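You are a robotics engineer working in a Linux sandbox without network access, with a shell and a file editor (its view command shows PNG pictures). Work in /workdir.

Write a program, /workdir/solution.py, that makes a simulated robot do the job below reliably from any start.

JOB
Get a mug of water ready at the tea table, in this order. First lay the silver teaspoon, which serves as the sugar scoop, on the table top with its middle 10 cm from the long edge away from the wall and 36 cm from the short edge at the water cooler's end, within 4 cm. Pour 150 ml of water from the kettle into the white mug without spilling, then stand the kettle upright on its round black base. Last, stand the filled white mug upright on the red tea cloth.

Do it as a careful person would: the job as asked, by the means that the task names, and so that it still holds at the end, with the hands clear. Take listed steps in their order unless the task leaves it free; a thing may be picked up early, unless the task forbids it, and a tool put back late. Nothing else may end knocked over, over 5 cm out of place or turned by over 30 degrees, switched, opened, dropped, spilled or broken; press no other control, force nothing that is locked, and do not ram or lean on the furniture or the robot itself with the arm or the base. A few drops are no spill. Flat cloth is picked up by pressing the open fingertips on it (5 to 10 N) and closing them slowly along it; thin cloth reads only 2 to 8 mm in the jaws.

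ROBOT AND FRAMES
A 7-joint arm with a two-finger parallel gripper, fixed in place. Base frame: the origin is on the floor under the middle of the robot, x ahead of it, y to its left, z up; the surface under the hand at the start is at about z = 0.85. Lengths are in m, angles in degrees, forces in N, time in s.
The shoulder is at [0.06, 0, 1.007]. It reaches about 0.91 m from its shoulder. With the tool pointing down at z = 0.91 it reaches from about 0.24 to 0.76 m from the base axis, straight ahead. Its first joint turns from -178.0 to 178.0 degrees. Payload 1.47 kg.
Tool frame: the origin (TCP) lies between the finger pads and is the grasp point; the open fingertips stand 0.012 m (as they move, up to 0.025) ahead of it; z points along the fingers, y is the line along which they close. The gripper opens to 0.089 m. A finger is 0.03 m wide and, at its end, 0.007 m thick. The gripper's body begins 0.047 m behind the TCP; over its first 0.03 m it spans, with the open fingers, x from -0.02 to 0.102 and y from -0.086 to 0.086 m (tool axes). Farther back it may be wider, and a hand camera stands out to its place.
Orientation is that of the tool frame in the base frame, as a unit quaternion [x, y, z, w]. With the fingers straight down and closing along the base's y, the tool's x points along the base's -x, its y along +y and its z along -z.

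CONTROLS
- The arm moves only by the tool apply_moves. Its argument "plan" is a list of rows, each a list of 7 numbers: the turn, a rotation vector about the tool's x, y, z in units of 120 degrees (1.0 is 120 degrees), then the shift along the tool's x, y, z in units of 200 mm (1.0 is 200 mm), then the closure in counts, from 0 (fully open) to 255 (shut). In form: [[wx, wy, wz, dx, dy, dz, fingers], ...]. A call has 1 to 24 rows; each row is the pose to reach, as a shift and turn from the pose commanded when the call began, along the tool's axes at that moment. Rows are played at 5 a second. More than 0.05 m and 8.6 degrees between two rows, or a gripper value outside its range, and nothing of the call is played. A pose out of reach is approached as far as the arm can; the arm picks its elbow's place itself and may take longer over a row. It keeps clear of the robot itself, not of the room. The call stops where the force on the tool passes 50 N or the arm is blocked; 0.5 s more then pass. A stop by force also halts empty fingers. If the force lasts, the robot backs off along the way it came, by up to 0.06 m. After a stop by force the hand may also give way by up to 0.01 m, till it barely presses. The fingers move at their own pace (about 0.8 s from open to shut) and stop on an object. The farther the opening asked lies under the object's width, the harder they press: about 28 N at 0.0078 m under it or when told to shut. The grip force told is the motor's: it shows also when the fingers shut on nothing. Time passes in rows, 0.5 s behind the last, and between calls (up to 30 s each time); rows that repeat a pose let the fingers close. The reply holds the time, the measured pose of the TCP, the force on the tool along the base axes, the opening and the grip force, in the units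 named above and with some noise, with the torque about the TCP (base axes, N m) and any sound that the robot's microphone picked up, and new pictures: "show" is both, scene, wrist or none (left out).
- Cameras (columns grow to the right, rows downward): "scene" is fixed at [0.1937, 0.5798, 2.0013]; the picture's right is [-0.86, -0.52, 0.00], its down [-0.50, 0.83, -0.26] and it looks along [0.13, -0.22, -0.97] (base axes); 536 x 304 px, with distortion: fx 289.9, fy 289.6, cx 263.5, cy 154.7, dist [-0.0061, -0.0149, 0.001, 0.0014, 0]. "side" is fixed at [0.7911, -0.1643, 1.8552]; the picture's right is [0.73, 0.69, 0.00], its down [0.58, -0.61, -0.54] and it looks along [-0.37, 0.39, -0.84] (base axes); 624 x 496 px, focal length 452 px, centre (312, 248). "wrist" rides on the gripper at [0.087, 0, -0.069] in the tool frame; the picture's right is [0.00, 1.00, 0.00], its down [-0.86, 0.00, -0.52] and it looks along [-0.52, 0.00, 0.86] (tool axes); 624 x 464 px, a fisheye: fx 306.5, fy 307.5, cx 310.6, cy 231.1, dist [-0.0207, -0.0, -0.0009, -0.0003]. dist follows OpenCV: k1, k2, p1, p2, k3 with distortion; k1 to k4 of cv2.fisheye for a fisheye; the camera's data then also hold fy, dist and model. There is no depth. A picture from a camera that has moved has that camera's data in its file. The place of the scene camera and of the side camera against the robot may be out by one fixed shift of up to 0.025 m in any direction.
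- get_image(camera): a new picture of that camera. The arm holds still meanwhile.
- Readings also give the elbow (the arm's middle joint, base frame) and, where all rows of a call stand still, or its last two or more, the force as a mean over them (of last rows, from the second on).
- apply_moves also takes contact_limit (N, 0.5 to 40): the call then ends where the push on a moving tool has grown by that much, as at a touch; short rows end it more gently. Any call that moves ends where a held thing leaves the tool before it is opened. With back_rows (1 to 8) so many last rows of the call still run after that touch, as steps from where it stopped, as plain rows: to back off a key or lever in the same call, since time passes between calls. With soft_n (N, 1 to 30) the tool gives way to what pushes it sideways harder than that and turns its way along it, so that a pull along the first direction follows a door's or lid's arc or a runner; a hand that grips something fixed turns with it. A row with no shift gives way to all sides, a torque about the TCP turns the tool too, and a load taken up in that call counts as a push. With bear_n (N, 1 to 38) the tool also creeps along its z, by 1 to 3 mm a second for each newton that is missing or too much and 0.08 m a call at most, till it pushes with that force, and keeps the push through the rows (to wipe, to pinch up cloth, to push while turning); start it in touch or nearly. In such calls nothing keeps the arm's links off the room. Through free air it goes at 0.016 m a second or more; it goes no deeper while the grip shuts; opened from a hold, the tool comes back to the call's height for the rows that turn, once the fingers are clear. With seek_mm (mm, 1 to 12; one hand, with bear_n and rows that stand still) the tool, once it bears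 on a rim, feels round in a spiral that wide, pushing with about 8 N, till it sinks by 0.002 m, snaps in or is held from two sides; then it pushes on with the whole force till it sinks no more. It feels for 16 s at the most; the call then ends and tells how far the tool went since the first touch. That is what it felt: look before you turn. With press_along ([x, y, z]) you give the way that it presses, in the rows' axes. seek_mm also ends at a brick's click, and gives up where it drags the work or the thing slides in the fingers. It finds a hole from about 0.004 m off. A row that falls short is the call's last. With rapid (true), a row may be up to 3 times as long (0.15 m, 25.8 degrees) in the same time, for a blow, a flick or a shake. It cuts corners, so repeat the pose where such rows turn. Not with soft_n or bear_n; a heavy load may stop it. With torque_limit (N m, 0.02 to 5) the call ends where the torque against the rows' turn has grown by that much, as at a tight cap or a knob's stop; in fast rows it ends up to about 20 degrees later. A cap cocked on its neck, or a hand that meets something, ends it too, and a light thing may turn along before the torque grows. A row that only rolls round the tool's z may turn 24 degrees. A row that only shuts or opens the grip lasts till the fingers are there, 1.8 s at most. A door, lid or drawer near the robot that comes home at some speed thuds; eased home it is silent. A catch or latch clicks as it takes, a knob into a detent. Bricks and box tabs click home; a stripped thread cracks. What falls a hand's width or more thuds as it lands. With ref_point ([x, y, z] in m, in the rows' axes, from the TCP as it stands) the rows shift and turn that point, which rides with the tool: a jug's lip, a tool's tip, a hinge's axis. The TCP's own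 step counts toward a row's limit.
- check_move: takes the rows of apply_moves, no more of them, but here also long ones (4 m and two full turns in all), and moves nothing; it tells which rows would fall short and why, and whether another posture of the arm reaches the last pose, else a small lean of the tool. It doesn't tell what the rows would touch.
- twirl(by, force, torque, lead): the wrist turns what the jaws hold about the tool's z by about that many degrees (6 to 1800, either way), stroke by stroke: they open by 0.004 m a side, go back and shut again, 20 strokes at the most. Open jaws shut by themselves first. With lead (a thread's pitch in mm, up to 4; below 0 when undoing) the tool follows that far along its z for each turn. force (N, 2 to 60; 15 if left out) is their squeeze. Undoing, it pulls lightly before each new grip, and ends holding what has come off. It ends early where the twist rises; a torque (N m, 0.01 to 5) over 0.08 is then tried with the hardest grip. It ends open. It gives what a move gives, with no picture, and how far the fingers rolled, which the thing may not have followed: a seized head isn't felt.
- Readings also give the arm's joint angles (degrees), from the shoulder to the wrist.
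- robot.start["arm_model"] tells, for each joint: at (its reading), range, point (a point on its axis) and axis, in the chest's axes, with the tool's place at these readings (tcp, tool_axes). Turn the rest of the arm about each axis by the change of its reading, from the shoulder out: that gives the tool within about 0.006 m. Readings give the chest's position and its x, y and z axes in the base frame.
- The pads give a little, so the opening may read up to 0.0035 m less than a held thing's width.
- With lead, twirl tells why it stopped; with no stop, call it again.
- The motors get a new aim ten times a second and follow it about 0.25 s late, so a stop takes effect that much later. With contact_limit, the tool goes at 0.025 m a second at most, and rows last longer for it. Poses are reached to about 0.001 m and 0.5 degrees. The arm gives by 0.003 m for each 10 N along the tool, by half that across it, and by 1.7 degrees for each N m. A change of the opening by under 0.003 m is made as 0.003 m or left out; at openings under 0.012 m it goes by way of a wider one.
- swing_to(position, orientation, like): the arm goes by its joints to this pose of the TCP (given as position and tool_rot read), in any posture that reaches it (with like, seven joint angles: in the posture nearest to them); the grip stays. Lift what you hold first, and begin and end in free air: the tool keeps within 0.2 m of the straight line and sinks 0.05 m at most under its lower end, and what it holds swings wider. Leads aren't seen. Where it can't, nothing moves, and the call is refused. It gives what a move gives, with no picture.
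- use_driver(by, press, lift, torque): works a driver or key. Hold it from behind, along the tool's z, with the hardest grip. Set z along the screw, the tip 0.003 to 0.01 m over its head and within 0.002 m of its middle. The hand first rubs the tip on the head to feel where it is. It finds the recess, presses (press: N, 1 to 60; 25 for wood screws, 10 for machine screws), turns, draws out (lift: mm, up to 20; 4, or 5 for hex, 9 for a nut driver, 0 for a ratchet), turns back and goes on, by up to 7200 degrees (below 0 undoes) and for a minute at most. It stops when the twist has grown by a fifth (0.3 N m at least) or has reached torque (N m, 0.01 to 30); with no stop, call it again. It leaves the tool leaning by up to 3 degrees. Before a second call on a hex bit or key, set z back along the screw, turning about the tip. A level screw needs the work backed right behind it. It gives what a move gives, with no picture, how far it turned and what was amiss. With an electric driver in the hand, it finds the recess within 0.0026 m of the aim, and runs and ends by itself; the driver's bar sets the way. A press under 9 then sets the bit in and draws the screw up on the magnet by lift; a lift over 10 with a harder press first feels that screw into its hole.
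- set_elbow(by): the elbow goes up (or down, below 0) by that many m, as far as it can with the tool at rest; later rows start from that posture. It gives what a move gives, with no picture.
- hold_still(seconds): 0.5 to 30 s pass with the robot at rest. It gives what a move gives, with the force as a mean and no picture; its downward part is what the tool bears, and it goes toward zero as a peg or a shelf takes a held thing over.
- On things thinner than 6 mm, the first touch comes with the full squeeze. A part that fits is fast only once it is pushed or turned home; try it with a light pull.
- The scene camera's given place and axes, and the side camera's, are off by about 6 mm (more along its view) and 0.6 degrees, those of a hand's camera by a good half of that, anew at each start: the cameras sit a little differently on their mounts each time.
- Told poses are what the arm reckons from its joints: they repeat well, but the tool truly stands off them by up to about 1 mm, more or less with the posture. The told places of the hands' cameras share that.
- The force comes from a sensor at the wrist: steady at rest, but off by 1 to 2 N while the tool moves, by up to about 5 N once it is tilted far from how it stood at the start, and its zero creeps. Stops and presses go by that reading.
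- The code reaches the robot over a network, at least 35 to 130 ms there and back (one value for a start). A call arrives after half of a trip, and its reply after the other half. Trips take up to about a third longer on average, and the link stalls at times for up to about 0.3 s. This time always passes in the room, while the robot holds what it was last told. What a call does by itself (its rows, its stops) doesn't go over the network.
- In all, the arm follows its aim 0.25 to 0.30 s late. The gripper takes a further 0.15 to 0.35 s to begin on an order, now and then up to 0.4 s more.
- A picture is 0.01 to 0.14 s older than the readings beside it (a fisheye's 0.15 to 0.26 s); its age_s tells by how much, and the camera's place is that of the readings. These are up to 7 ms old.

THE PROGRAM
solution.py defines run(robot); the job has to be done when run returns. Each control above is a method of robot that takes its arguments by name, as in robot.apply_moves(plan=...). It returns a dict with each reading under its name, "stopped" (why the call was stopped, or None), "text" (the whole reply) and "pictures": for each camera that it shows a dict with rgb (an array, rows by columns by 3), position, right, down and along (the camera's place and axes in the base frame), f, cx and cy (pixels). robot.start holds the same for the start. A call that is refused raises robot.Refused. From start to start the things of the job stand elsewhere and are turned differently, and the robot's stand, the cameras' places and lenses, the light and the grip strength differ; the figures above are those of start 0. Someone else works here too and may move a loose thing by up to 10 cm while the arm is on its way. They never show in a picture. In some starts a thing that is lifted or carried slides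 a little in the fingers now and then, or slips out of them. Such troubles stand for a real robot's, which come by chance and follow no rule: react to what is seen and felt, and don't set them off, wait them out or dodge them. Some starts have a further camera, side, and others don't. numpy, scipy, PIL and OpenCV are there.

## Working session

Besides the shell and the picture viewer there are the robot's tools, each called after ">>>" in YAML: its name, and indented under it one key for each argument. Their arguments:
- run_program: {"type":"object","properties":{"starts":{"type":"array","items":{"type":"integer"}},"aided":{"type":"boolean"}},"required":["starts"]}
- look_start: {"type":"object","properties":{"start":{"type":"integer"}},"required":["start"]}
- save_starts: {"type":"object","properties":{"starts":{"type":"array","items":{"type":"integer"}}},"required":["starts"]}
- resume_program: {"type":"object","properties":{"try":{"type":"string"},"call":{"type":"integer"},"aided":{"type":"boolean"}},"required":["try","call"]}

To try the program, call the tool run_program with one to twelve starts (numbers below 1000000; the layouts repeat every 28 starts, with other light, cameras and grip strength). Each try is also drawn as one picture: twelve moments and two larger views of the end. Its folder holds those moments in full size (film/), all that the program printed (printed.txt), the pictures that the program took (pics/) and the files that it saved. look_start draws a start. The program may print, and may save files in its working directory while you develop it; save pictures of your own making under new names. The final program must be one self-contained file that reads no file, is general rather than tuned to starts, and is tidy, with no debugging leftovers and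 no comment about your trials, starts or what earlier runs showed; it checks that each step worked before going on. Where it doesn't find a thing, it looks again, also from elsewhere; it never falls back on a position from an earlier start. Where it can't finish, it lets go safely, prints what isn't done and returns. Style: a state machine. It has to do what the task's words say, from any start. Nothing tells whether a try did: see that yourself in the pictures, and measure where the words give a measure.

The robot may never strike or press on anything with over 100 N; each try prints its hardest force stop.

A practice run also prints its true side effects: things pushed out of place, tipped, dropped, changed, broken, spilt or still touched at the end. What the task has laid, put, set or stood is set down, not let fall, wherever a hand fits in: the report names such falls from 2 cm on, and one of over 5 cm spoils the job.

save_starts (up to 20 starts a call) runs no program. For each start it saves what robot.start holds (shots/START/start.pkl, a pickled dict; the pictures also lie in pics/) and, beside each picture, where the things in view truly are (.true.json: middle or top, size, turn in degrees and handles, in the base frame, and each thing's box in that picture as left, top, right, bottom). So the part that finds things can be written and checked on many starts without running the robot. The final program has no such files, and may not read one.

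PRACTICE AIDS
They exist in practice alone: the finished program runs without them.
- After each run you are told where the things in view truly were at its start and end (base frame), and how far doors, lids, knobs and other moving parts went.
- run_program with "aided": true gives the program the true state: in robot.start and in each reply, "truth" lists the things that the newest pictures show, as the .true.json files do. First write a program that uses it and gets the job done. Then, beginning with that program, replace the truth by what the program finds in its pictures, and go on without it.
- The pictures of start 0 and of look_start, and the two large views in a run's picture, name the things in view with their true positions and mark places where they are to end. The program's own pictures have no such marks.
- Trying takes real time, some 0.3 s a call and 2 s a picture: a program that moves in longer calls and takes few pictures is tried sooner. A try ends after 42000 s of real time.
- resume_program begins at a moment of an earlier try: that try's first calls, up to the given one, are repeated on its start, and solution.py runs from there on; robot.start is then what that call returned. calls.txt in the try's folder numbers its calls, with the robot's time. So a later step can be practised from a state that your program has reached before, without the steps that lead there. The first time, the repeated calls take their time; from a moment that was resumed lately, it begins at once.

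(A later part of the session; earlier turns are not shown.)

```bash
cd /workdir; cat src/c_plan.py
```

```text
# ---------------------------------------------------------------------------------------------
# Reach and clearance
# ---------------------------------------------------------------------------------------------

class Kinematics:
    """The arm as a chain of turning joints, worked out for many postures at once."""

    def __init__(self, start):
        model, chest = start["arm_model"], np.array(start["chest position"])
        self.home = np.radians(model["at"])
        self.range = np.radians(model["range"])
        self.range[3, 0] = 25 * DEG
        self.points = np.array(model["point"]) + chest
        self.axes = unit(model["axis"])
        self.cross = np.cross(np.eye(3)[None], self.axes[:, None])
        self.tool = Pose(np.array(model["tcp"]) + chest, np.array(model["tool_axes"]).T)
        self.shoulder = self.points[0]

    def forward(self, q):
        """The tool's places and orientations, and the joints' points and axes."""
        R, p = np.tile(np.eye(3), (len(q), 1, 1)), np.zeros((len(q), 3))
        points, directions = [], []
        for j, angle in enumerate((q - self.home).T[:, :, None, None]):
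            points.append(p + R @ self.points[j])
            directions.append(R @ self.axes[j])
            k = self.cross[j]
            R = R @ (np.eye(3) + np.sin(angle) * k + (1 - np.cos(angle)) * (k @ k))
            p = points[-1] - R @ self.points[j]
        return p + R @ self.tool.p, R @ self.tool.R, np.stack(points, 1), np.stack(directions, 1)

    def tool_at(self, posture):
        return Pose(*(part[0] for part in self.forward(posture[None])[:2]))

    def solve(self, q, places, turns, rounds, lift=0.0):
        """Postures near q for these tool poses, and how far they miss.

        Like the robot, it moves the joints as little as it can. With lift, the elbow rises.
        """
        for _ in range(rounds):
            p, R, points, directions = self.forward(q)
            error = np.hstack([places - p, 0.3 * turn_of(turns @ R.transpose(0, 2, 1))])
            J_t = np.concatenate([np.cross(directions, p[:, None] - points), 0.3 * directions], 2)
            J = J_t.transpose(0, 2, 1)
            inverse = J_t @ np.linalg.inv(J @ J_t + 2e-4 * np.eye(6))
            ease = (-lift * q * [0, 0, 1, 0, 0, 0, 0])[..., None]
            step = (inverse @ (error[..., None] - J @ ease) + ease)[..., 0]
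            q = q + step / np.maximum(1, np.abs(step).max(1, keepdims=True) / 0.4)
            if not lift:
                q = np.clip(q, *self.range.T)
        return q, np.linalg.norm(error, axis=1)

    def postures(self, poses):
        """Elbow-up postures for these tool poses."""
        places, turns = np.array([a.p for a in poses]), np.array([a.R for a in poses])
        wrists = places - 0.2 * turns[:, :, 2] - self.shoulder
        q = np.tile(np.radians([0, -5, 0, 105, 0, 70, 0]), (len(poses), 1))
        q[:, 0] = np.arctan2(wrists[:, 1], wrists[:, 0])
        left = Rotation.from_matrix(self.forward(q)[1].transpose(0, 2, 1) @ turns).as_quat()
        q[:, 6] = wrap(2 * np.arctan2(left[:, 2], left[:, 3]))
        q = self.solve(q, places, turns, 24, lift=0.2)[0]
        q[:, 6] = wrap(q[:, 6])
        return q

    def slack(self, q):
        """How far each posture is from a joint's limit and from the stretched arm."""
        return np.minimum(q - self.range[:, 0], self.range[:, 1] - q).min(1)


def hand_balls(opening):
    """The hand with its camera and the wrist as balls (x, y, z, radius) in the tool's frame."""
    half, tip = opening / 2, fingertip(opening)
    balls = [(*CAMERA_AT, 0.024), (0.068, 0, -0.10, 0.012), (0.048, 0, -0.125, 0.014)]
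    balls += [(0, 0, z, 0.045) for z in (-0.17, -0.21, -0.25)]
    for side in (-1, 1):
        balls += [(x, side * (half + 0.005), tip - back, 0.007)
                  for x in (-0.009, 0.009) for back in (0.007, 0.022, 0.037)]
        balls += [(0, side * (half + 0.022), tip - 0.055, 0.018),
                  (0, side * (0.6 * half + 0.036), -0.062, 0.016)]
        balls += [(0, side * y, z, r) for y, z, r in
                  ((0.026, -0.07, 0.025), (0.022, -0.10, 0.032), (0.014, -0.13, 0.038))]
    return np.array(balls)


def balls_of(points, radius):
    return np.column_stack([points, np.full(len(points), radius)])


def placed(pose, balls):
    return np.column_stack([pose @ balls[:, :3], balls[:, 3]])


KETTLE_HANDLE = balls_of([(x, 0, z) for x, z in (
    (0.07, 0.178), (0.09, 0.177), (0.11, 0.17), (0.119, 0.15), (0.12, 0.13), (0.121, 0.11),
    (0.122, 0.09), (0.123, 0.07), (0.12, 0.05), (0.10, 0.045))], 0.014)
KETTLE_FITTINGS = np.array([
    (-0.072, 0, 0.188, 0.011), (-0.06, 0, 0.172, 0.012), (-0.016, 0, 0.214, 0.014),
    (0.044, -0.076, 0.022, 0.009), (0.055, -0.095, 0.025, 0.016)])
KETTLE_SHELL = np.vstack([KETTLE_HANDLE, KETTLE_FITTINGS] + [
    balls_of(ring(r, z, count), 0) for r, z, count in
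    ((0.04, 0, 6), (KETTLE_R, 0, 20), (0.076, 0.05, 14), (0.071, 0.10, 14), (0.065, 0.15, 14),
     (0.06, 0.204, 12))])
MUG_HANDLE = np.array([(0.052, 0, 0.076, 0.01), (0.066, 0, 0.056, 0.013), (0.052, 0, 0.034, 0.01)])
MUG_SHELL = np.vstack([MUG_HANDLE] + [balls_of(ring(MUG_R, z, 14), 0) for z in (0, 0.05, MUG_H)])
SPOON_SHELL = np.array([(x, 0, 0.008, 0.006) for x in np.arange(-0.066, 0.02, 0.014)]
                       + [(0.038, 0, 0.008, 0.014), (0.056, 0, 0.01, 0.014)])
NO_LOAD = np.zeros((0, 4))
FOREARM, ELBOW_R = np.array([(0, 0.066), (0.07, 0.07), (0.15, 0.058), (0.25, 0.055)]), 0.08


class Obstacles:
    """The room and the things in it, less those named in without."""

    def __init__(self, world, without=()):
        self.to_table = world.table.inverse()
        self.wall = WALL_Y
        if world.base is not None:
            self.wall = max(WALL_Y, (self.to_table @ world.base.p)[1] + BASE_R)
        self.cones, balls = [], [NO_LOAD]
        shapes = {"kettle": (KETTLE_R + 0.002, LID_R + 0.002, 0.206, KETTLE_FITTINGS),
                  "mug": (MUG_R, MUG_R, MUG_H, MUG_HANDLE),
                  "base": (BASE_R, BASE_R, BASE_H, NO_LOAD)}
        for name, (foot, head, height, extras) in shapes.items():
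            pose = getattr(world, name)
            if pose is not None and name not in without:
                self.cones.append((pose.p, foot, head, height))
                balls.append(placed(pose, extras))
        for pose, is_mug in world.others:
            radius, height = (MUG_R, MUG_H) if is_mug else (JAR_R, JAR_H)
            self.cones.append((pose.p, radius, radius, height))
            balls.append(placed(pose, MUG_HANDLE if is_mug else NO_LOAD))
        if world.kettle is not None and "kettle" not in without:
            balls.append(placed(world.kettle, KETTLE_HANDLE))
        if world.spoon is not None and "spoon" not in without:
            balls.append(placed(world.spoon, SPOON_SHELL))
        self.balls = np.vstack(balls)

    def clearance(self, centres, radii):
        """The least gap between balls (..., n, 3) and the obstacles.

        The table top counts for big balls only, since fingertips and loads are meant to reach it.
        """
        x, y, z = np.moveaxis(self.to_table @ centres, -1, 0)
        gap = np.min([self.wall - y, corner_gap(BOARD_Y - y, BOARD_Z - z),
                      corner_gap(x - COOLER_X, COOLER_Y - y),
                      corner_gap(z, -TABLE_HALF[1] - y) + (radii < 0.017)], 0)
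        for foot_at, foot, head, height in self.cones:
            dx, dy, dz = np.moveaxis(centres - foot_at, -1, 0)
            radius = foot + (head - foot) * np.clip(dz / height, 0, 1)
            gap = np.minimum(gap, corner_gap(np.hypot(dx, dy) - radius, dz - height))
        square = (centres ** 2).sum(-1)
        for ball in self.balls:
            away = np.sqrt(np.abs(square - 2 * centres @ ball[:3] + ball[:3] @ ball[:3]))
            gap = np.minimum(gap, away - ball[3])
        return (gap - radii).min(-1)


def corner_gap(a, b):
    """The signed distance to the region where both a and b are below zero."""
    return np.where((a > 0) & (b > 0), np.hypot(a, b), np.maximum(a, b))


# ---------------------------------------------------------------------------------------------
# Choosing moves
# ---------------------------------------------------------------------------------------------

LOW_CARRY, HIGH_CARRY = 0.06, 0.13
LIP_BEHIND, LIP_ABOVE = 0.020, 0.019
STEEPEST_POUR = 92 * DEG
KETTLE_SAG = 8 * DEG
LEAST_ROOM = 0.008
PLAIN_POSTURE = np.radians([0, -15, 0, 88, 0, 103, 0])

# How each thing is handled: the fingers' opening beside it and their widths on it, the length of
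# the straight approach, its balls, and the choices of height, bow and offset when it is carried.
Handling = namedtuple("Handling", "opening widths approach shell heights bows offsets")
HANDLING = {
    "spoon": Handling(0.028, (0.003, 0.016), 0.09, SPOON_SHELL, (0.02, 0.125), (0,),
                      np.vstack([0 * UP, ring(0.011, 0, 5), ring(0.022, 0, 8)])),
    "kettle": Handling(0.046, (0.016, 0.040), 0.075, KETTLE_SHELL, (LOW_CARRY, HIGH_CARRY),
                       (0, 0.05, -0.05), [0 * UP]),
    "mug": Handling(FULL_OPENING, (0.068, 0.084), 0.10, MUG_SHELL, (0.022,), (0, 0.06, -0.06),
                    np.vstack([0 * UP, ring(0.025, 0, 4)]))}

Choice = namedtuple("Choice", "merit room posture plan")
NO_CHOICE = Choice(-np.inf, -np.inf, None, None)


def best_of(rooms, costs, postures, plans, enough=0.03):
    """The plan with most room, less its cost. Room beyond enough earns nothing."""
    merits = np.minimum(rooms, enough) - costs - 0.1 * (rooms < LEAST_ROOM)
    i = int(np.argmax(np.where(rooms > 0, merits, -np.inf)))
    return Choice(merits[i], rooms[i], postures[i], plans[i]) if rooms[i] > 0 else NO_CHOICE


def loop_grip(side, slope):
    """The tool in the kettle's frame when it takes the handle's bar from one side."""
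    R = axes([0, -side * np.cos(slope), -np.sin(slope)], UP)
    return Pose([0.119, 0, 0.138], turn([0, -3 * DEG, 0]) @ R)


def down_grip(at, lean, way):
    """A grip from above, closing along y, leaning toward x, with the camera at x times way."""
    return Pose(at, axes([-np.sin(lean), 0, -np.cos(lean)], [way, 0, 0]))


def sagged(grip):
    """What a loop grip becomes once the kettle hangs in it."""
    return Pose(grip.p, turn([0, KETTLE_SAG, 0]) @ grip.R)


LOOP_GRIPS = [loop_grip(side, slope * DEG) for slope in (7, 14, 25) for side in (1, -1)]
PINCH_GRIPS = [down_grip([0.104, 0, 0.188], lean * DEG, way)
               for lean, way in ((15, -1), (3, -1), (0, 1), (-20, 1), (-41, 1))]


class Pouring(namedtuple("Pouring", "mug yaw carry")):
    """A way to pour: with the kettle's handle toward yaw and its foot at first carry high."""

    def pose(self, tilt):
        """The kettle at this tilt, with its lip as low over the mug as its foot allows."""
        R = turn(UP * self.yaw) @ turn([0, -tilt, 0])
        foot = np.interp(tilt, [20 * DEG, 65 * DEG], [self.carry, 0.03])
        height = max(MUG_H + LIP_ABOVE, LIP[2] * np.cos(tilt) + foot)
        behind = np.interp(tilt, [0, 40 * DEG], [0.075, LIP_BEHIND])
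        return Pose(self.mug.p + behind * heading(self.yaw) + height * UP - R @ LIP, R)

    def path(self, first, last, steps=10):
        return [self.pose(tilt) for tilt in np.linspace(first, last, steps + 1)]


def carrying(start, end, spin, height, bow):
    """An upright thing's way at this height from above start to above end, bowed sideways."""
    first, last = start.at_height(TABLE_Z + height), end.at_height(TABLE_Z + height)
    aside = np.cross(UP, unit(last.p - first.p))
    return [first] + [a.shifted(bow * np.sin(np.pi * (i + 1) / 14) * aside)
                      for i, a in enumerate(between(first, last, 14, spin))]


class Planner:
    def __init__(self, kinematics, world):
        self.kin, self.world = kinematics, world

    def room_in(self, q, balls, obstacles):
        """The room that these postures leave round the forearm and the tool's balls."""
        p, R, joints, directions = self.kin.forward(q)
        hand = p[:, None] + balls[:, :3] @ R.transpose(0, 2, 1)
        along = directions[:, 4] * np.sign(np.sum(directions[:, 4] * (joints[:, 3] - joints[:, 5]),
                                                  1, keepdims=True))
        forearm = joints[:, 5:6] + FOREARM[:, :1] * along[:, None]
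        from_column = np.linalg.norm((hand - self.kin.shoulder)[..., :2], axis=-1).min(1)
        gaps = obstacles.clearance(np.hstack([hand, forearm, joints[:, 3:4]]),
                                   np.r_[balls[:, 3], FOREARM[:, 1], ELBOW_R])
        return np.minimum(gaps, np.maximum(from_column - 0.14, (from_column - 0.116) / 4))

    def rate(self, paths, opening, obstacles, posture=None, load=NO_LOAD):
        """For tool paths of equal length: the room that each leaves, and its last posture.

        A path that comes near the end of the arm's reach counts as leaving little room.
        """
        places = np.array([[a.p for a in path] for path in paths])
        turns = np.array([[a.R for a in path] for path in paths])
        q = (self.kin.postures([path[0] for path in paths]) if posture is None
             else np.broadcast_to(posture, (len(paths), 7)))
        balls, rooms = np.vstack([hand_balls(opening), load]), np.full(len(paths), np.inf)
        for p, R in zip(places.swapaxes(0, 1), turns.swapaxes(0, 1)):
            q, miss = self.kin.solve(q, p, R, 5)
            rooms = np.min([rooms, self.room_in(q, balls, obstacles),
                            np.where(miss < 0.003, 0.009 + 0.03 * self.kin.slack(q), -1)], 0)
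        return rooms, q

    def roomier(self, pose, posture, opening, without=(), load=NO_LOAD):
        """A tool pose near this one that has more room. None if there is no need or no gain."""
        poses = [pose.shifted(by) for by in (0 * UP, 0.04 * UP, *ring(0.03, 0.015, 8))]
        rooms, _ = self.rate([[a] for a in poses], opening, Obstacles(self.world, without), posture, load)
        return poses[np.argmax(rooms)] if rooms[0] < min(LEAST_ROOM, rooms.max()) else None

    def way_to(self, start, posture, goal, opening):
        """A free path of the empty hand to goal: straight if that leaves room, else over the top.

        A path that leaves the arm twisted has as little merit as a tight one.
        """
        inward = unit((self.kin.shoulder - (start.p + goal.p) / 2) * [1, 1, 0])
        paths, costs = [], []
        for level, pull, extra in itertools.product((0, 0.22, 0.30, 0.38), (0, 0.1), (0, 1)):
            spin = twist(start, goal)
            spin -= extra * np.copysign(2 * np.pi, spin)
            ends = [a.at_height(max(a.p[2], TABLE_Z + level)) for a in (start, goal)]
            across = [a.shifted(pull * inward * np.sin(np.pi * (i + 1) / 20))
                      for i, a in enumerate(between(*ends, 20, spin))]
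            paths.append(between(start, ends[0], 4) + across + between(ends[1], goal, 4))
            costs.append(0.01 * level + 0.02 * pull + 0.001 * abs(spin))
        rooms, q = self.rate(paths, opening, Obstacles(self.world), posture)
        twisted = np.abs(q - self.kin.postures([goal])).max(1) > 75 * DEG
        return best_of(rooms, costs + 0.1 * twisted, q, paths)

    def untangling(self, start, posture, goal, opening):
        """A path up into free air, from where the arm can swing to a plain posture, fit for goal.

        The plan is (the path, that posture).
        """
        inward = unit((self.kin.shoulder - self.world.table.p) * [1, 1, 0])
        plain = PLAIN_POSTURE.copy()
        plain[[0, 6]] = np.arctan2(-inward[1], -inward[0]), self.kin.postures([goal])[0, 6]
        paths, costs, obstacles = [], [], Obstacles(self.world)
        to_middle = (self.world.table.p - start.p) * [1, 1, 0]
        for level, pull, part, spin in itertools.product(
                (0.28, 0.36, 0.44), (0, 0.08, 0.16), (0, 0.4, 0.8), np.radians([0, 45, -45])):
            top = start.at_height(TABLE_Z + level)
            end = Pose(top.p + pull * inward + part * to_middle, turn(UP * spin) @ top.R)
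            paths.append(between(start, top, 5) + between(top, end, 8))
            costs.append(0.005 * (part + abs(spin)))
        rooms, q = self.rate(paths, opening, obstacles, posture)
        swings = np.array([self.room_in(np.linspace(end, plain, 24), hand_balls(opening),
                                        obstacles).min() for end in q])
        return best_of(np.minimum(rooms, swings - 0.02), costs - 0.1 * np.minimum(swings, 0.1), q,
                       [(path, plain) for path in paths])

    def view(self, target, distances, slopes, azimuth):
        """A tool pose from which the hand camera looks at target. Earlier choices are preferred."""
        poses, costs, ahead = [], [], heading(azimuth)
        for (i, distance), (j, slope) in itertools.product(enumerate(distances), enumerate(slopes)):
            pitch = slope - CAMERA_TILT
            R = axes(ahead * np.cos(pitch) - UP * np.sin(pitch), ahead + UP)
            along = ahead * np.cos(slope) - UP * np.sin(slope)
            poses.append(Pose(target - distance * along - R @ CAMERA_AT, R))
            costs.append(0.004 * (i + j))
        rooms, q = self.rate([[a] for a in poses], FULL_OPENING, Obstacles(self.world))
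        return best_of(rooms - 0.02, np.array(costs), q, poses).plan

    def reach(self, name, grips, obstacles, world):
        """For each grip: the room on the way in to a thing, and the posture there."""
        how, thing = HANDLING[name], getattr(world, name)
        return self.rate([[(thing @ grip).backed(part * how.approach) for part in (1, 0.5, 0)]
                          for grip in grips], how.opening, obstacles)

    def haul(self, name, start, grip, posture, spot, world=None):
        """How to carry a thing to this spot and leave it there. The plan is its way.

        What could slip out of the fingers is kept over the table.
        """
        world, how = world or self.world, HANDLING[name]
        plans, costs = [], []
        for offset, spin, height, bow in itertools.product(
                how.offsets, np.arange(-210, 211, 15) * DEG, how.heights, how.bows):
            if TABLE_Z + height > spot[2] and (name == "kettle" or TABLE_Z + height > start.p[2] - 0.03):
                place = Pose(spot + offset, turn(UP * (start.yaw + spin)))
                plans.append(carrying(start, place, spin, height, bow) + [place])
                costs.append(0.6 * np.linalg.norm(offset) + 0.004 * abs(spin) + 0.08 * height
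                             + 0.04 * abs(bow))
        obstacles = Obstacles(world, (name, "base") if np.allclose(spot, world.seat) else (name,))
        rooms, q = self.rate([[a @ grip for a in way] for way in plans], how.opening, obstacles,
                             posture, placed(grip.inverse(), how.shell))
        leave, _ = self.rate([[(way[-1] @ grip).backed(how.approach)] for way in plans],
                             how.opening, obstacles, q)
        if name != "kettle":
            rooms = np.minimum(rooms, world.inside_edge([[a.p for a in way[1:]] for way in plans]).min(1) - 0.02)
        return best_of(np.minimum(rooms, leave), np.array(costs), q, plans)

    def spots_near(self, place):
        """Spots on the table, well inside its edges, the nearest to this place first."""
        spots = place.at_height(TABLE_Z).p + grid(0.3, 0.3, 0.05) @ self.world.table.R.T
        spots = sorted(spots, key=lambda spot: np.linalg.norm(spot - place.p))
        return (spot for spot in spots if self.world.inside_edge(spot) > 0.06)

    def grip_to_haul(self, name, grips, obstacles, spot, world):
        """The best of these grips to take a thing to the spot. The earlier ones are preferred."""
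        best = NO_CHOICE
        for i, (grip, room, q) in enumerate(zip(grips, *self.reach(name, grips, obstacles, world))):
            taking = best_of(np.array([room]), 0, [q], [grip])
            if taking.merit - 0.002 * i > best.merit:
                hauling = self.haul(name, getattr(world, name), grip, q, spot, world)
                merit = min(taking.merit, hauling.merit) - 0.002 * i
                if merit > best.merit:
                    best = Choice(merit, min(room, hauling.room), q, grip)
                if best.room > 0.022:
                    break
        return best

    def spoon_grip(self, world=None):
        """How to take the spoon by its middle, with the fingertips as low as it lies."""
        world = world or self.world
        grips = [down_grip(UP * (0.0005 + 0.015 * abs(np.sin(lean))), lean, way).backed(fingertip(0))
                 for lean in np.array([0, 14, -14]) * DEG for way in (-1, 1)]
        obstacles = Obstacles(world, ("spoon", "mug") if world.spoon_on_mug else ("spoon",))
        return self.grip_to_haul("spoon", grips, obstacles, world.spoon_goal, world)

    def mug_grip(self):
        """How to take the mug from above, round its body, clear of its handle."""
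        world = self.world
        grips = [Pose(R=turn(UP * (a + b) * DEG)) @ down_grip(UP * (MUG_H - 0.022), 0, -1)
                 for a in (0, 20, -20, 40, -40) for b in (180, 0)]
        return self.grip_to_haul("mug", grips, Obstacles(world, ("mug",)), world.cloth.p, world)

    def pour(self, kettle, grip, posture, world=None):
        """From which side to pour with the kettle. The plan is (a Pouring, the kettle's way)."""
        world = world or self.world
        plans, paths, costs = [], [], []
        for spin, height in itertools.product(np.arange(-195, 196, 15) * DEG,
                                              (LOW_CARRY, HIGH_CARRY)):
            pouring = Pouring(world.mug, kettle.yaw + spin, height)
            way = carrying(kettle, pouring.pose(0), spin, height, 0)
            tilting = pouring.path(0, STEEPEST_POUR)
            plans.append((pouring, way))
            paths.append([a @ grip for a in way + tilting + tilting[-3::-2]])
            costs.append(0.003 * abs(spin) + 0.12 * height)
        rooms, q = self.rate(paths, 0.024, Obstacles(world, ("kettle", "mug")), posture,
                             placed(grip.inverse(), KETTLE_SHELL))
        shells = np.array([[a @ KETTLE_SHELL[:, :3] for a in way] for _, way in plans])
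        past_mug = Obstacles(world, ("kettle",)).clearance(shells, KETTLE_SHELL[:, 3]).min(1)
        return best_of(np.minimum(rooms, past_mug), np.array(costs), q, plans)

    def kettle_grip(self, to_pour, world=None):
        """How to take the kettle so that it can pour and reach its base. Level grips come first."""
        world, best = world or self.world, NO_CHOICE
        reaches = self.reach("kettle", LOOP_GRIPS, Obstacles(world, ("kettle",)), world)
        for i, (grip, room, q) in enumerate(zip(LOOP_GRIPS, *reaches)):
            if i % 2 == 0 and best.room > 0.011:
                break
            stages, kettle = [best_of(np.array([room]), 0, [q], [grip])], world.kettle
            if to_pour and stages[-1].plan:
                stages.append(self.pour(kettle, grip, q, world))
                kettle = stages[-1].plan and stages[-1].plan[1][-1]
            if stages[-1].plan:
                stages.append(self.haul("kettle", kettle, sagged(grip), stages[-1].posture,
                                        world.seat, world))
            merits = [stage.merit for stage in stages]
            merit = min(merits) + np.mean(merits)
            if merit > best.merit:
                best = Choice(merit, min(stage.room for stage in stages), q, grip)
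        return best

    def kettle_places(self):
        """Free places for the kettle near where it stands, the nearest first, with their turns."""
        world, start = self.world, self.world.kettle
        things, steps = Obstacles(world, ("kettle",)), np.arange(-0.18, 0.181, 0.03)
        moves = sorted(itertools.product(steps, steps, np.arange(-180, 181, 30) * DEG),
                       key=lambda move: np.hypot(*move[:2]) + 0.04 * abs(move[2]))
        for dx, dy, spin in moves[1:]:
            end = Pose(start.p + world.table.R @ [dx, dy, 0], turn(UP * (start.yaw + spin)))
            shell = end @ KETTLE_SHELL[:, :3]
            crowds = np.linalg.norm(shell - world.spoon_goal, axis=1).min() < 0.085
            if (world.inside_edge(end.p) > KETTLE_R + 0.02
                    and things.clearance(shell, KETTLE_SHELL[:, 3]) > 0.025
                    and (world.spoon_laid or not crowds)):
                yield end.at_height(TABLE_Z), spin

    def kettle_move(self, end, spin, lifted):
        """How to get the kettle to end: lifted in a loop grip, or slid in a pinch from above.

        The plan is (the grip, the kettle's way).
        """
        start, how = self.world.kettle, HANDLING["kettle"]
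        things, halfway = Obstacles(self.world, ("kettle",)), Pose(end.p, start.R)
        if lifted:
            ways = [carrying(start, end, spin, height, 0) + [end] for height in how.heights]
        else:
            ways = [between(start, end, 12, spin),
                    between(start, halfway, 4) + between(halfway, end, 8, spin)]
        gaps = [things.clearance(np.array([a @ how.shell[:, :3] for a in way]), how.shell[:, 3]).min()
                for way in ([start], *ways)]
        ways = [way for way, gap in zip(ways, gaps[1:]) if gap > min(0.01, gaps[0] - 0.001)]
        plans = list(itertools.product(LOOP_GRIPS if lifted else PINCH_GRIPS, ways))
        if not plans:
            return NO_CHOICE
        rooms, q = self.rate([[(start @ grip).backed(how.approach)] + [a @ grip for a in [start] + way]
                              + [(end @ grip).backed(how.approach)] for grip, way in plans],
                             how.opening, things)
        return best_of(rooms + (0 if lifted else 0.006), 0.001 * np.arange(len(plans)), q, plans)

    def kettle_shift(self):
        """How to shift the kettle to where the job can be done. It is slid only if it must be."""
        world, best, tried = self.world, NO_CHOICE, []
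        lifted = self.reach("kettle", LOOP_GRIPS, Obstacles(world, ("kettle",)), world)[0].max() > LEAST_ROOM
        for end, spin in self.kettle_places():
            if any(apart(end, a) < 0.05 and abs(wrap(end.yaw - a.yaw)) < 0.1 for a in tried):
                continue
            move = self.kettle_move(end, spin, lifted)
            if move.room < LEAST_ROOM:
                continue
            tried.append(end)
            after, room = copy.copy(world), move.room
            after.kettle = end
            if not world.spoon_laid:
                room = min(room, self.spoon_grip(after).room)
                after.spoon = Pose(world.spoon_goal, world.spoon.R)
            if room > best.room:
                room = min(room, self.kettle_grip(True, after).room)
            if room > max(best.room, 0):
                best = move._replace(room=room)
            if best.room > min(0.016, move.room - 0.001) or len(tried) > 15:
                break
        return best
```

```bash
cd /workdir; cat src/d_arm.py
```

```text
# ---------------------------------------------------------------------------------------------
# The arm
# ---------------------------------------------------------------------------------------------

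Pace = namedtuple("Pace", "speed spin")
BRISK, GENTLE, SLOW = Pace(0.15, 26 * DEG), Pace(0.08, 16 * DEG), Pace(0.025, 6 * DEG)
ROW_TIME, MOST_ROWS = 0.2, 24


def pose_in(reply):
    return Pose(reply["position"], Rotation.from_quat(reply["tool_rot"]).as_matrix())


class Arm:
    """Turns tool paths into the robot's rows, and keeps the newest readings."""

    def __init__(self, robot):
        self.robot, self.reply = robot, robot.start
        self.opening = self.reply["opening"]

    @property
    def pose(self):
        return pose_in(self.reply)

    @property
    def posture(self):
        return np.radians(self.reply["joint angles"])

    @property
    def width(self):
        return self.reply["opening"]

    @property
    def time(self):
        return self.reply["time"]

    def play(self, poses, **options):
        """One call with a row for each pose. Tells why it stopped, if it did."""
        closure = int(np.clip(round(255 * (1 - self.opening / FULL_OPENING)), 0, 255))
        steps = [self.pose.inverse() @ pose for pose in poses]
        plan = [[*(turn_of(a.R) / (120 * DEG)).tolist(), *(a.p / 0.2).tolist(), closure]
                for a in steps]
        self.reply = self.robot.apply_moves(plan=plan, **options)
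        miss = poses[-1].inverse() @ self.pose
        strayed = np.linalg.norm(miss.p) > 0.015 or np.linalg.norm(turn_of(miss.R)) > 5 * DEG
        return self.reply["stopped"] or ("the tool is off its way" if strayed else None)

    def travel(self, path, pace, **options):
        """Follows a path, easing in and out of each call. Tells why it stopped, if it did."""
        poses, times = [self.pose], [0.0]
        for pose in path:
            step = poses[-1].inverse() @ pose
            need = max(np.linalg.norm(step.p) / pace.speed,
                       np.linalg.norm(turn_of(step.R)) / pace.spin)
            poses.append(pose)
            times.append(times[-1] + need + 1e-4)
        calls = int(np.ceil(times[-1] / (ROW_TIME * (MOST_ROWS - 1))))
        rows = max(2, int(np.ceil(times[-1] / calls / ROW_TIME)))
        part = np.append(np.arange(1, rows + 1) / rows, 1)
        turns = Slerp(times, Rotation.from_matrix([a.R for a in poses]))
        for call in range(calls):
            at = np.minimum((call + part ** 2 * (3 - 2 * part)) / calls, 1) * times[-1]
            places = np.array([np.interp(at, times, x) for x in zip(*(a.p for a in poses))]).T
            stop = self.play([Pose(*a) for a in zip(places, turns(at).as_matrix())], **options)
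            if stop:
                return stop
        return None

    def move(self, path, pace=BRISK, **options):
        stop = self.travel(path, pace, **options)
        if stop:
            raise Setback(f"a move was cut short ({stop})")

    def feel(self, goal, force, speed=0.012):
        """Creeps toward goal. True if the push on the tool grew by force on the way."""
        rows = np.linalg.norm(goal.p - self.pose.p) / (speed * ROW_TIME)
        steps = between(self.pose, goal, max(1, int(np.ceil(rows))))
        return any(self.play(steps[i:i + MOST_ROWS], contact_limit=force)
                   for i in range(0, len(steps), MOST_ROWS))

    def set_opening(self, opening):
        if abs(opening - self.opening) > 0.001:
            self.opening = opening
            self.play([self.pose] * 6)

    def swing(self, pose, posture):
        orientation = Rotation.from_matrix(pose.R).as_quat()
        self.reply = self.robot.swing_to(position=pose.p.tolist(), orientation=orientation.tolist(),
                                         like=(posture / DEG).tolist())

    def raise_elbow(self):
        if self.reply["elbow"][2] < TABLE_Z + 0.33:
            self.reply = self.robot.set_elbow(by=0.2)

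    def weigh(self, seconds):
        """The downward load on the tool. Its zero creeps at rest and jumps with every move."""
        self.reply = self.robot.hold_still(seconds=seconds)
        return -self.reply["mean force"][2]

    def picture(self, camera):
        return self.robot.get_image(camera=camera)["pictures"][camera]


# ---------------------------------------------------------------------------------------------
# The water
# ---------------------------------------------------------------------------------------------

ML_PER_RAD, WEIR, ONSET_SPREAD = 28.3 / DEG, 0.036, 1.4 * DEG
READING_NOISE_ML, ZERO_CREEP_ML, ZERO_JUMP_ML = 1.8, 1.3, 19.0
MOST_PENDING, LEAD_ML, LEAST_WEIGHINGS = 120.0, 20.0, 5
WEIGHING_TIME, SETTLING_TIME, STOP_LAG = 1.0, 0.28, 0.4


def onset_tilt(weight):
    """The tilt at which a kettle of this weight begins to pour."""
    return 73.4 * DEG - 0.8 * (weight - 13.2) * ML_PER_N / ML_PER_RAD


class Meter:
    """Reckons the water poured, with a cloud of guesses that the weighings thin out.

    Tilting lifts water above the lip. This pending water runs out as over a weir, at a rate of
    WEIR * pending ** 1.5. Each guess also tracks the sensor's zero, which creeps at rest and jumps
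    with every move. Amounts are in ml.
    """

    def __init__(self, tilt, onset, now):
        self.tilt, self.time, self.weighings = tilt, now, LEAST_WEIGHINGS
        self.random = np.random.default_rng(0)
        gain, weir, late = self.random.standard_normal((3, 20000))
        self.gain, self.weir = ML_PER_RAD * (1 + 0.04 * gain), WEIR * np.exp(0.12 * weir)
        self.pending = self.gain * (tilt - onset - ONSET_SPREAD * late)
        self.gone, self.zero = np.zeros((2, len(gain)))
        self.zero_variance = 1e8

    def outflow(self, now):
        """The water that runs out from the last event until now."""
        pending = np.maximum(self.pending, 0)
        return pending - pending / (1 + self.weir * np.sqrt(pending) * (now - self.time) / 2) ** 2

    def poured(self, now):
        return np.mean(self.gone + self.outflow(now))

    def wait(self, now):
        out = self.outflow(now)
        self.pending, self.gone, self.time = self.pending - out, self.gone + out, now

    def tilted(self, began, ended, tilt):
        for now in began + (ended - began) * np.arange(1, 12, 2) / 12:
            self.wait(now)
            self.pending += self.gain * (tilt - self.tilt) / 6
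        self.pending += 2 * self.random.standard_t(2, len(self.gain))
        self.zero_variance += ZERO_JUMP_ML ** 2
        self.tilt, self.weighings = tilt, 0

    def weighed(self, now, load):
        self.wait(now)
        miss = load * ML_PER_N + self.gone - self.zero
        variance = self.zero_variance + READING_NOISE_ML ** 2
        trust = self.zero_variance / variance
        self.zero += trust * miss
        self.zero_variance = trust * READING_NOISE_ML ** 2 + ZERO_CREEP_ML ** 2
        odds = (1 + miss ** 2 / variance / 6) ** -3.5
        keep = self.random.choice(len(odds), len(odds), p=odds / odds.sum())
        self.gain, self.weir, self.pending, self.gone, self.zero = (
            part[keep] for part in (self.gain, self.weir, self.pending, self.gone, self.zero))
        self.pending += 0.3 * self.random.standard_t(2, len(keep))
        self.weighings += 1

    def next_step(self, wanted):
        """How much farther to tilt now, for a gentle stream that ends at the wanted amount."""
        lacking = wanted + LEAD_ML - np.mean(self.gone + self.pending)
        most = min(MOST_PENDING, wanted + LEAD_ML)
        safe = most - np.percentile(self.pending, 95)
        settled = self.weighings >= LEAST_WEIGHINGS or self.weighings > 1 and self.pending.mean() < 0
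        worth_it = lacking > LEAD_ML / 2 and safe > min(lacking, 0.45 * most)
        return min(lacking, safe) / ML_PER_RAD if settled and worth_it else 0.0

    def time_to_stop(self, wanted, now):
        """In how many seconds to tilt back, or None if there is time for another weighing."""
        waits = np.arange(0, WEIGHING_TIME + 0.25, 0.1)
        return next((wait for wait in waits if self.poured(now + wait + STOP_LAG) >= wanted), None)
```

```bash
cd /workdir; cat src/e_job.py; cat dev/spy.py dev/diag.py
```

```text
# ---------------------------------------------------------------------------------------------
# The job
# ---------------------------------------------------------------------------------------------

class State(Enum):
    SURVEY = auto()
    MAKE_ROOM = auto()
    TAKE_SPOON = auto()
    LAY_SPOON = auto()
    TAKE_KETTLE = auto()
    POUR = auto()
    SEAT_KETTLE = auto()
    TAKE_MUG = auto()
    SET_MUG = auto()
    RECOVER = auto()
    GIVE_UP = auto()
    DONE = auto()


MOST_VISITS = {State.SURVEY: 30, State.RECOVER: 16, State.TAKE_MUG: 10, State.SET_MUG: 10}
NEEDS = {State.TAKE_SPOON: {"spoon"}, State.TAKE_KETTLE: {"kettle", "mug"}, State.TAKE_MUG: {"mug"}}

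# Rounds of three views of the table: a shift along it, a turn of the gaze and the gaze's slopes.
SURVEY_ROUNDS = ((0, 0, (80, 74)), (0.08, -25, (72, 78)), (-0.08, 25, (68, 75)))


class Job:
    """One method for each state. Each does its step, checks it and names the next state."""

    def __init__(self, robot):
        self.arm, self.world, self.kin = Arm(robot), World(), Kinematics(robot.start)
        self.eyes = Eyes(self.arm, self.kin, self.world)
        self.planner = Planner(self.kin, self.world)
        self.visits = Counter()
        self.held = self.grip = self.first_grip = self.pouring = self.spare_spots = None
        self.aloft = self.topped_up = False
        self.poured = self.empty_hand = self.kettle_weight = 0.0

    def run(self):
        state = State.SURVEY
        while state is not State.DONE:
            self.visits[state] += 1
            if self.visits[state] > MOST_VISITS.get(state, 7):
                state = State.GIVE_UP
            try:
                state = getattr(self, state.name.lower())()
            except (Setback, self.arm.robot.Refused) as trouble:
                print(f"{state.name}: {trouble}")
                state = State.RECOVER

    def to_do(self):
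        """The parts of the job that are still open, in their order, with their first states."""
        world = self.world
        parts = (("the teaspoon is not laid at its place", State.TAKE_SPOON, world.spoon_laid),
                 ("the water is not poured", State.TAKE_KETTLE, self.filled),
                 ("the kettle is not on its base", State.TAKE_KETTLE, world.kettle_seated),
                 ("the mug is not on the tea cloth", State.TAKE_MUG, world.mug_on_cloth))
        return [(words, state) for words, state, done in parts if not done]

    @property
    def filled(self):
        return self.poured > WATER_ML - 17

    @property
    def holding(self):
        return self.arm.width > HANDLING[self.held].widths[0]

    @property
    def carried(self):
        return self.arm.pose @ self.grip.inverse()

    # Moves that the states share.

    def ease_off(self):
        """Shifts the hand, empty or with the kettle, out of a place that is too tight to plan from."""
        arm = self.arm
        load = placed(self.grip.inverse(), KETTLE_SHELL) if self.held else NO_LOAD
        pose = self.planner.roomier(arm.pose, arm.posture, arm.width, [self.held], load)
        if pose:
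            arm.move([pose], GENTLE)

    def go_to(self, goal):
        """Takes the empty hand to goal. An arm that is twisted or hemmed in swings free first."""
        arm, planner = self.arm, self.planner
        self.ease_off()
        way = planner.way_to(arm.pose, arm.posture, goal, arm.width)
        if way.merit < -0.05:
            untangling = planner.untangling(arm.pose, arm.posture, goal, arm.width).plan
            if untangling:
                path, posture = untangling
                arm.move(path)
                legs = 1 + int(np.abs(posture - arm.posture)[:6].max() / (70 * DEG))
                for q in np.linspace(arm.posture, posture, legs + 1)[1:]:
                    arm.swing(self.kin.tool_at(q), q)
                way = planner.way_to(arm.pose, arm.posture, goal, arm.width)
        if not way.plan:
            raise Setback("there is no free way")
        arm.move(way.plan)

    def look_round(self, shift, swivel, slopes):
        """Views of the table from above its two ends and its middle."""
        table, views = self.world.table, []
        near_end = np.copysign(0.25, (table.inverse() @ self.arm.pose.p)[0])
        for x in (near_end, 0, -near_end):
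            pose = self.planner.view(table @ [x + shift, -0.1, 0], (0.52, 0.48, 0.44), np.radians(slopes),
                                     table.yaw + (90 + swivel) * DEG - 1.2 * x)
            if pose:
                self.go_to(pose)
                self.arm.set_opening(FULL_OPENING)
                views.append(self.eyes.look())
        if not views:
            raise Setback("there is no place to look from")
        return views

    def approach(self, name, grip):
        """Goes to a hand's length from a thing and makes sure that it is still there."""
        how = HANDLING[name]
        self.arm.set_opening(how.opening)
        self.go_to((getattr(self.world, name) @ grip).backed(how.approach))
        self.arm.raise_elbow()
        if not self.eyes.look_closely(name):
            raise Setback(f"the {name} is not where it was")

    def grasp(self, name, grip):
        """Puts the fingers round the thing ahead and closes them on it."""
        arm, thing, how = self.arm, getattr(self.world, name), HANDLING[name]
        before = (thing @ grip).backed(how.approach)
        arm.move([before], GENTLE)
        if arm.feel(thing @ grip, 4, 0.024) or not self.eyes.between_fingers(name):
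            arm.move([before], GENTLE)
            raise Setback(f"the fingers did not get round the {name}")
        if name == "kettle":
            self.empty_hand = arm.weigh(1)
        self.held, self.grip = name, thing.inverse() @ arm.pose
        self.first_grip = self.grip
        arm.set_opening(0)
        if not how.widths[0] < arm.width < how.widths[1]:
            raise Setback(f"the fingers missed the {name}")

    def carry(self, path, pace=GENTLE):
        """Moves the held thing along a path of its own poses."""
        self.arm.move([pose @ self.grip for pose in path], pace)
        if not self.holding:
            raise Setback(f"the {self.held} has left the fingers")

    def watch_kettle(self):
        self.grip = self.eyes.kettle_grip(self.first_grip)

    def lift_kettle(self, grip):
        """Takes the kettle through its loop, raises it upright and weighs it."""
        self.approach("kettle", grip)
        self.grasp("kettle", grip)
        self.grip, self.aloft = sagged(self.grip), True
        self.carry([self.world.kettle.shifted(UP * 0.035)], SLOW)
        self.watch_kettle()
        self.carry([self.world.kettle.at_height(TABLE_Z + LOW_CARRY)])
        self.kettle_weight = self.arm.weigh(1.5) - self.empty_hand
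        if self.kettle_weight < 4:
            self.aloft = False
            raise Setback("the kettle did not come up")
        self.watch_kettle()

    def way_for(self, spot):
        """The held thing's way to this spot, if there is one. It is set upright about the grip."""
        start = Pose(R=turn(UP * self.carried.yaw))
        start.p = self.arm.pose.p - start.R @ self.grip.p
        return self.planner.haul(self.held, start, self.grip, self.arm.posture, spot).plan

    def bring(self, spot):
        """Carries the held thing to this spot and leaves it there."""
        self.aloft = True
        way = self.way_for(spot)
        if not way:
            raise Setback(f"there is no way to put the {self.held} down")
        self.set_down(way)

    def set_down(self, way):
        """Carries the held thing along its way, lowers it till it is borne, and lets go.

        The mug goes low over the table. If it slides down in the fingers, it is left where it lands.
        """
        name, place, force = self.held, way[-1], 2.5
        if name == "mug":
            self.carry(way[:1], SLOW)
            if self.arm.travel([pose @ self.grip for pose in way[1:-1]], GENTLE, contact_limit=3.3):
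                place = self.carried.at_height(TABLE_Z)
        else:
            self.carry(way[:-1] + [place.shifted(UP * 0.03)], BRISK if name == "spoon" else GENTLE)
            if name == "kettle":
                self.watch_kettle()
                force = 0.7 * self.kettle_weight
            self.carry([place.shifted(UP * 0.014)], SLOW)
        if not self.arm.feel(place.shifted(UP * -0.012) @ self.grip, force):
            raise Setback(f"nothing bears the {name}")
        if name == "kettle" and self.carried.p[2] > place.p[2] + 0.007:
            raise Setback("the kettle came down on something")
        setattr(self.world, name, place)
        self.let_go()

    def let_go(self):
        how = HANDLING[self.held]
        self.arm.set_opening(how.opening)
        self.held, self.spare_spots, self.aloft = None, None, False
        self.arm.move([self.arm.pose.backed(how.approach)], GENTLE)

    def stop_pouring(self):
        if self.pouring:
            self.carry(self.pouring.path(self.carried.tilt, 0))
            self.pouring = None
            self.watch_kettle()

    def put_back(self):
        """Frees the hand. What it holds aloft is stood on the table, at a new spot each time."""
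        if self.held and not (self.aloft and self.holding):
            self.pouring = None
            self.let_go()
        if not self.held:
            return
        self.stop_pouring()
        if self.held == "kettle":
            self.ease_off()
        self.spare_spots = self.spare_spots or self.planner.spots_near(
            self.world.kettle if self.held == "kettle" else self.carried)
        way = next(filter(None, map(self.way_for, self.spare_spots)), None)
        if not way:
            self.spare_spots = None
            raise Setback(f"there is no spot for the {self.held}")
        self.set_down(way)

    def meter_out(self, onset):
        """Tilts the kettle step by step, weighing it in between, till the mug has its water."""
        arm, pouring, tilt = self.arm, self.pouring, self.carried.tilt
        meter, wanted = Meter(tilt, onset, arm.time), WATER_ML - self.poured
        wait = None
        try:
            while wait is None:
                load = arm.weigh(0.5)
                meter.weighed(arm.time - WEIGHING_TIME / 2, load)
                step = meter.next_step(wanted)
                if step and tilt > STEEPEST_POUR:
                    raise Setback("no more water comes")
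                if step:
                    rows = int(np.ceil(step / (1.5 * DEG)))
                    if arm.play([a @ self.grip for a in pouring.path(tilt, tilt + step, rows)[1:]]):
                        raise Setback("the kettle is held up")
                    tilt, ended = tilt + step, arm.time - SETTLING_TIME
                    meter.tilted(ended - rows * ROW_TIME, ended, self.carried.tilt)
                wait = meter.time_to_stop(wanted, arm.time)
            time.sleep(wait)
        finally:
            poured = meter.poured(arm.time + (wait or 0) + STOP_LAG)
            self.poured += poured
            self.kettle_weight -= poured / ML_PER_N
            arm.play([a @ self.grip for a in pouring.path(tilt, tilt - 12 * DEG, 4)[1:]])

    # The states.

    def survey(self):
        """Finds where everything is now, and so checks the steps that are done."""
        world, eyes = self.world, self.eyes
        if world.table is None:
            eyes.find_table([])
        missing = None
        for viewpoints in SURVEY_ROUNDS:
            views = self.look_round(*viewpoints)
            if not world.complete:
                eyes.find_table(views)
            missed = eyes.find_things(views)
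            missing = missed if missing is None else missing & missed
            if not missing:
                break
        open_parts = self.to_do()
        if not open_parts:
            print(f"Done, with about {self.poured:.0f} ml of water in the mug.")
            return State.DONE
        state = open_parts[0][1]
        if not world.complete or missing & NEEDS[state]:
            raise Setback(f"not found: {', '.join(sorted(missing))}")
        return state

    def cramped(self, choice):
        return choice.room < LEAST_ROOM and (not choice.plan or self.visits[State.MAKE_ROOM] < 2)

    def make_room(self):
        """Shifts the kettle, when it is in the spoon's way or its handle is out of reach."""
        shift = self.planner.kettle_shift().plan
        if not shift:
            raise Setback("there is no room to work")
        grip, way = shift
        if grip in LOOP_GRIPS:
            self.lift_kettle(grip)
            self.set_down(way)
        else:
            self.approach("kettle", grip)
            self.grasp("kettle", grip)
            self.carry(way, SLOW)
            self.world.kettle = way[-1]
            self.let_go()
        return State.SURVEY

    def take_spoon(self):
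        choice = self.planner.spoon_grip()
        if self.cramped(choice):
            return State.MAKE_ROOM
        self.approach("spoon", choice.plan)
        self.grasp("spoon", choice.plan)
        return State.LAY_SPOON

    def lay_spoon(self):
        self.bring(self.world.spoon_goal)
        return State.SURVEY

    def take_kettle(self):
        choice = self.planner.kettle_grip(not self.filled)
        if self.cramped(choice):
            return State.MAKE_ROOM
        self.lift_kettle(choice.plan)
        return State.SEAT_KETTLE if self.filled else State.POUR

    def pour(self):
        plan = self.planner.pour(self.world.kettle, self.grip, self.arm.posture).plan
        if not plan:
            raise Setback("there is no room to pour")
        pouring, way = plan
        self.carry(way)
        self.arm.raise_elbow()
        self.pouring, onset = pouring, onset_tilt(self.kettle_weight)
        dry = onset - 5 * DEG
        for first, last in ((0, 50 * DEG), (50 * DEG, dry)):
            self.watch_kettle()
            if not self.eyes.seen_from_above("mug", self.carried):
                raise Setback("the mug is not where it was")
            self.carry(pouring.path(first, last))
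        self.watch_kettle()
        self.meter_out(onset)
        self.stop_pouring()
        return State.SEAT_KETTLE if self.filled else State.RECOVER

    def seat_kettle(self):
        if not self.eyes.seen_from_above("base", self.carried):
            raise Setback("the base is not where it was")
        self.arm.raise_elbow()
        self.ease_off()
        self.bring(self.world.seat)
        return State.SURVEY

    def take_mug(self):
        """Takes the mug, unless a look into it shows that it needs topping up."""
        choice = self.planner.mug_grip()
        if not choice.plan:
            raise Setback("there is no room to take the mug")
        self.approach("mug", choice.plan)
        if not self.topped_up:
            self.poured = self.eyes.water_in_mug() or self.poured
        if not self.filled:
            self.topped_up = True
            return State.SURVEY
        self.grasp("mug", choice.plan)
        return State.SET_MUG

    def set_mug(self):
        self.bring(self.world.cloth.p)
        return State.SURVEY

    def recover(self):
        self.put_back()
        return State.SURVEY

    def give_up(self):
        for _ in range(4):
            with contextlib.suppress(Setback, self.arm.robot.Refused):
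                self.put_back()
        for words, _ in self.to_do():
            print(f"Not done: {words}.")
        return State.DONE


def run(robot):
    Job(robot).run()


# ===================================== DEV ONLY =====================================
import pickle, time as _time
def _tr(reply):
    T={}
    for t in reply.get('truth',[]) or []:
        n=t['name']
        while n in T: n+='+'
        T[n]=t
    return T
def _kpose(T):
    k=T['kettle']; l=T['kettle lid']
    y=-unit(l['axis']); d=np.array(l['centre'])-np.array(k['centre']); d-=y*(d@y)
    loc=axes([-0.0276,0,0.101],[0,1,0]); R=axes(d,y)@loc.T
    if (np.array(l['pivot'])-l['centre'])@R[:,0]<0: R=axes(d,-y)@loc.T
    return Pose(np.array(l['centre'])-R@[0,0,0.199],R)
class Spy:
    def __init__(s,robot):
        s._r=robot; s.start=robot.start; s.Refused=robot.Refused; s.log=[]; s.T=_tr(robot.start); s.n=0; s.tag=''; s.last=robot.start
        s._keep('start',{},robot.start)
    def _keep(s,name,kw,r):
        e={k:v for k,v in r.items() if k not in('pictures','text')}
        e['pictures']={c:{k:v for k,v in p.items() if k!='rgb'} for c,p in (r.get('pictures') or {}).items()}
        e.update(call=name,n=s.n,tag=s.tag,kw={k:v for k,v in kw.items() if k!='plan'}); e['text']=r.get('text','')[:700]; s.log.append(e)
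        if 'position' in r: s.last=r
        T=_tr(r)
        for k,t in T.items():
            if k in s.T and 'centre' in t and not k.endswith('+') and k!='kettle lid':
                d=np.array(t['centre'])-s.T[k]['centre']; held=JOB and JOB.held
                if np.linalg.norm(d)>0.004 and not (held and held in k and k!='kettle base'):
                    print('   [moved]',s.n,s.tag,k,np.round(d,3),'yaw',s.T[k].get('yaw'),t.get('yaw'),'tilt',t.get('tilt'),'tcp dist %.2f'%np.linalg.norm(np.array(s.last['position'])-t['centre']))
        s.T.update(T)
        for line in r.get('text','').split('\n'):
            if any(w in line for w in('sound','heard','thud','click','short','reach')): print('   [text]',s.n,line[:150])
        if r.get('stopped') and not kw.get('contact_limit'): print('   [stop]',s.n,r['stopped'])
    def __getattr__(s,name):
        def f(**kw):
            t0=_time.time(); r=getattr(s._r,name)(**kw); s.n+=1; s._keep(name,kw,r); s.log[-1]['wall']=_time.time()-t0
            if _time.time()-T0>WALL_LIMIT: raise SystemExit('watchdog')
            return r
        return f
JOB=None; T0=_time.time(); WALL_LIMIT=7000
def _wrap_states():
    for st in State:
        n=st.name.lower()
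        if hasattr(Job,n):
            def g(self,_f=getattr(Job,n),_n=n):
                self.arm.robot.tag=_n; print('>>',_n,'call',self.arm.robot.n,'t',self.arm.reply['time']); return _f(self)
            setattr(Job,n,g)
_wrap_states()
def run(robot):
    global JOB
    spy=Spy(robot); t0=_time.process_time()
    import threading,os,sys
    def _kill():
        pickle.dump(spy.log,open('log.pkl','wb')); print('hard watchdog',flush=True); os._exit(1)
    tm=threading.Timer(WALL_LIMIT+300,_kill); tm.daemon=True; tm.start()
    try:
        JOB=Job(spy)
        if 'dev_main' in globals(): dev_main(JOB)
        else: JOB.run()
    finally:
        pickle.dump(spy.log,open('log.pkl','wb')); print('calls',spy.n,'sim',spy.last['time'],'cpu %.0f'%(_time.process_time()-t0),'wall %.0f'%(_time.time()-T0))

WALL_LIMIT=7000
def _true(n):
    T=JOB.arm.robot.T
    def mk(o,off,z=None):
        y=o.get('yaw',0)*DEG; c=np.array(o['centre'])-off*heading(y); return Pose.upright(c[0],c[1],y,o['foot_top_z'][0] if z is None else z)
    try:
        if n=='kettle': return _kpose(T) if (JOB.aloft and JOB.held=='kettle') else mk(T['kettle'],0.0276)
        return {'mug':lambda:mk(T['mug'],0.019),'base':lambda:mk(T['kettle base'],0),'cloth':lambda:mk(T['tea cloth'],0),'spoon':lambda:mk(T['teaspoon'],0)}[n]()
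    except KeyError: return None
def _err(p,n):
    t=_true(n)
    return '?' if t is None or p is None else '%.0f,%.0f/%.0f'%(*((p.p-t.p)[:2]*1000),wrap(p.yaw-t.yaw)/DEG*(n in('kettle','spoon','mug')))
def _tagged(cls,name,tag,after=None):
    f=getattr(cls,name)
    def g(self,*a,**k):
        rb=JOB.arm.robot if JOB else None
        if rb is None: return f(self,*a,**k)
        old=rb.tag; rb.tag=old+':'+tag+(' '+a[0] if a and isinstance(a[0],str) else '')
        try: r=f(self,*a,**k)
        finally: rb.tag=old
        if after: after(self,r,*a)
        return r
    setattr(cls,name,g)
_tagged(Job,'look_round','survey')
_tagged(Eyes,'find_things','survey',lambda s,r,v:print('   found',*['%s %s'%(n,_err(getattr(s.world,n),n)) for n in('spoon','mug','kettle','base','cloth')],'others',len(s.world.others),'MISSING %s'%r if r else ''))
_tagged(Eyes,'look_closely','close'); _tagged(Eyes,'between_fingers','between'); _tagged(Eyes,'seen_from_above','above')
_tagged(Eyes,'sight','',lambda s,r,n,v,re:print('   sight',s.arm.robot.tag.split(':')[1],'q%.2f'%r.share,'shift %.0f'%(1000*apart(r.pose,getattr(s.world,n))),'err',_err(r.pose,n)))
def _held(s,g,taken):
    t=_true('kettle'); d='' if t is None else t.inverse()@s.arm.pose@g.inverse()
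    print('   in hand',np.round(turn_of(taken.R@g.R.T)/DEG),'' if t is None else 'err lip %s foot %s'%(np.round((d@LIP-LIP)*1000),np.round(d.p*1000)))
_tagged(Eyes,'kettle_grip','held',_held)
_tagged(Arm,'swing','swing',lambda s,r,p,q:print('   swing off',np.round((s.posture-q)/DEG)))
def _feel(s,r,goal,force,*a):
    if JOB.held: print('   touch',JOB.held,r,'z %.1f'%(1000*(JOB.carried.p[2]-(goal@JOB.grip.inverse()).p[2]-.012)))
_tagged(Arm,'feel','feel',_feel)
def _go(s,r,*a):
    T=s.arm.robot.T
    if 'kettle base' in T and 'kettle' in T and 'seat' in s.arm.robot.tag: print('   seated',np.round((_true('kettle').p-_true('base').p)*1000),'tilt',T['kettle'].get('tilt'))
_tagged(Job,'let_go','go',_go)
_tagged(Job,'meter_out','meter',lambda s,r,o:print('   poured %.0f onset %.1f'%(s.poured,o/DEG)))
_tagged(Job,'lift_kettle','lift',lambda s,r,g:print('   weight %.2f slope %.0f'%(s.kettle_weight,-np.arcsin(g.R[2,2])/DEG)))
METER=[]
def _mw(s,r,t,load):
    k=_true('kettle'); METER.append((t,s.tilt,load,k.tilt if k else 0))
    print('   m t%.2f tilt %.2f true %.1f load %.3f gone %.0f pend %.0f'%(t,s.tilt/DEG,k.tilt/DEG if k else 0,load,s.poured(),s.pending.mean()))
_tagged(Meter,'weighed','m',_mw)
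```

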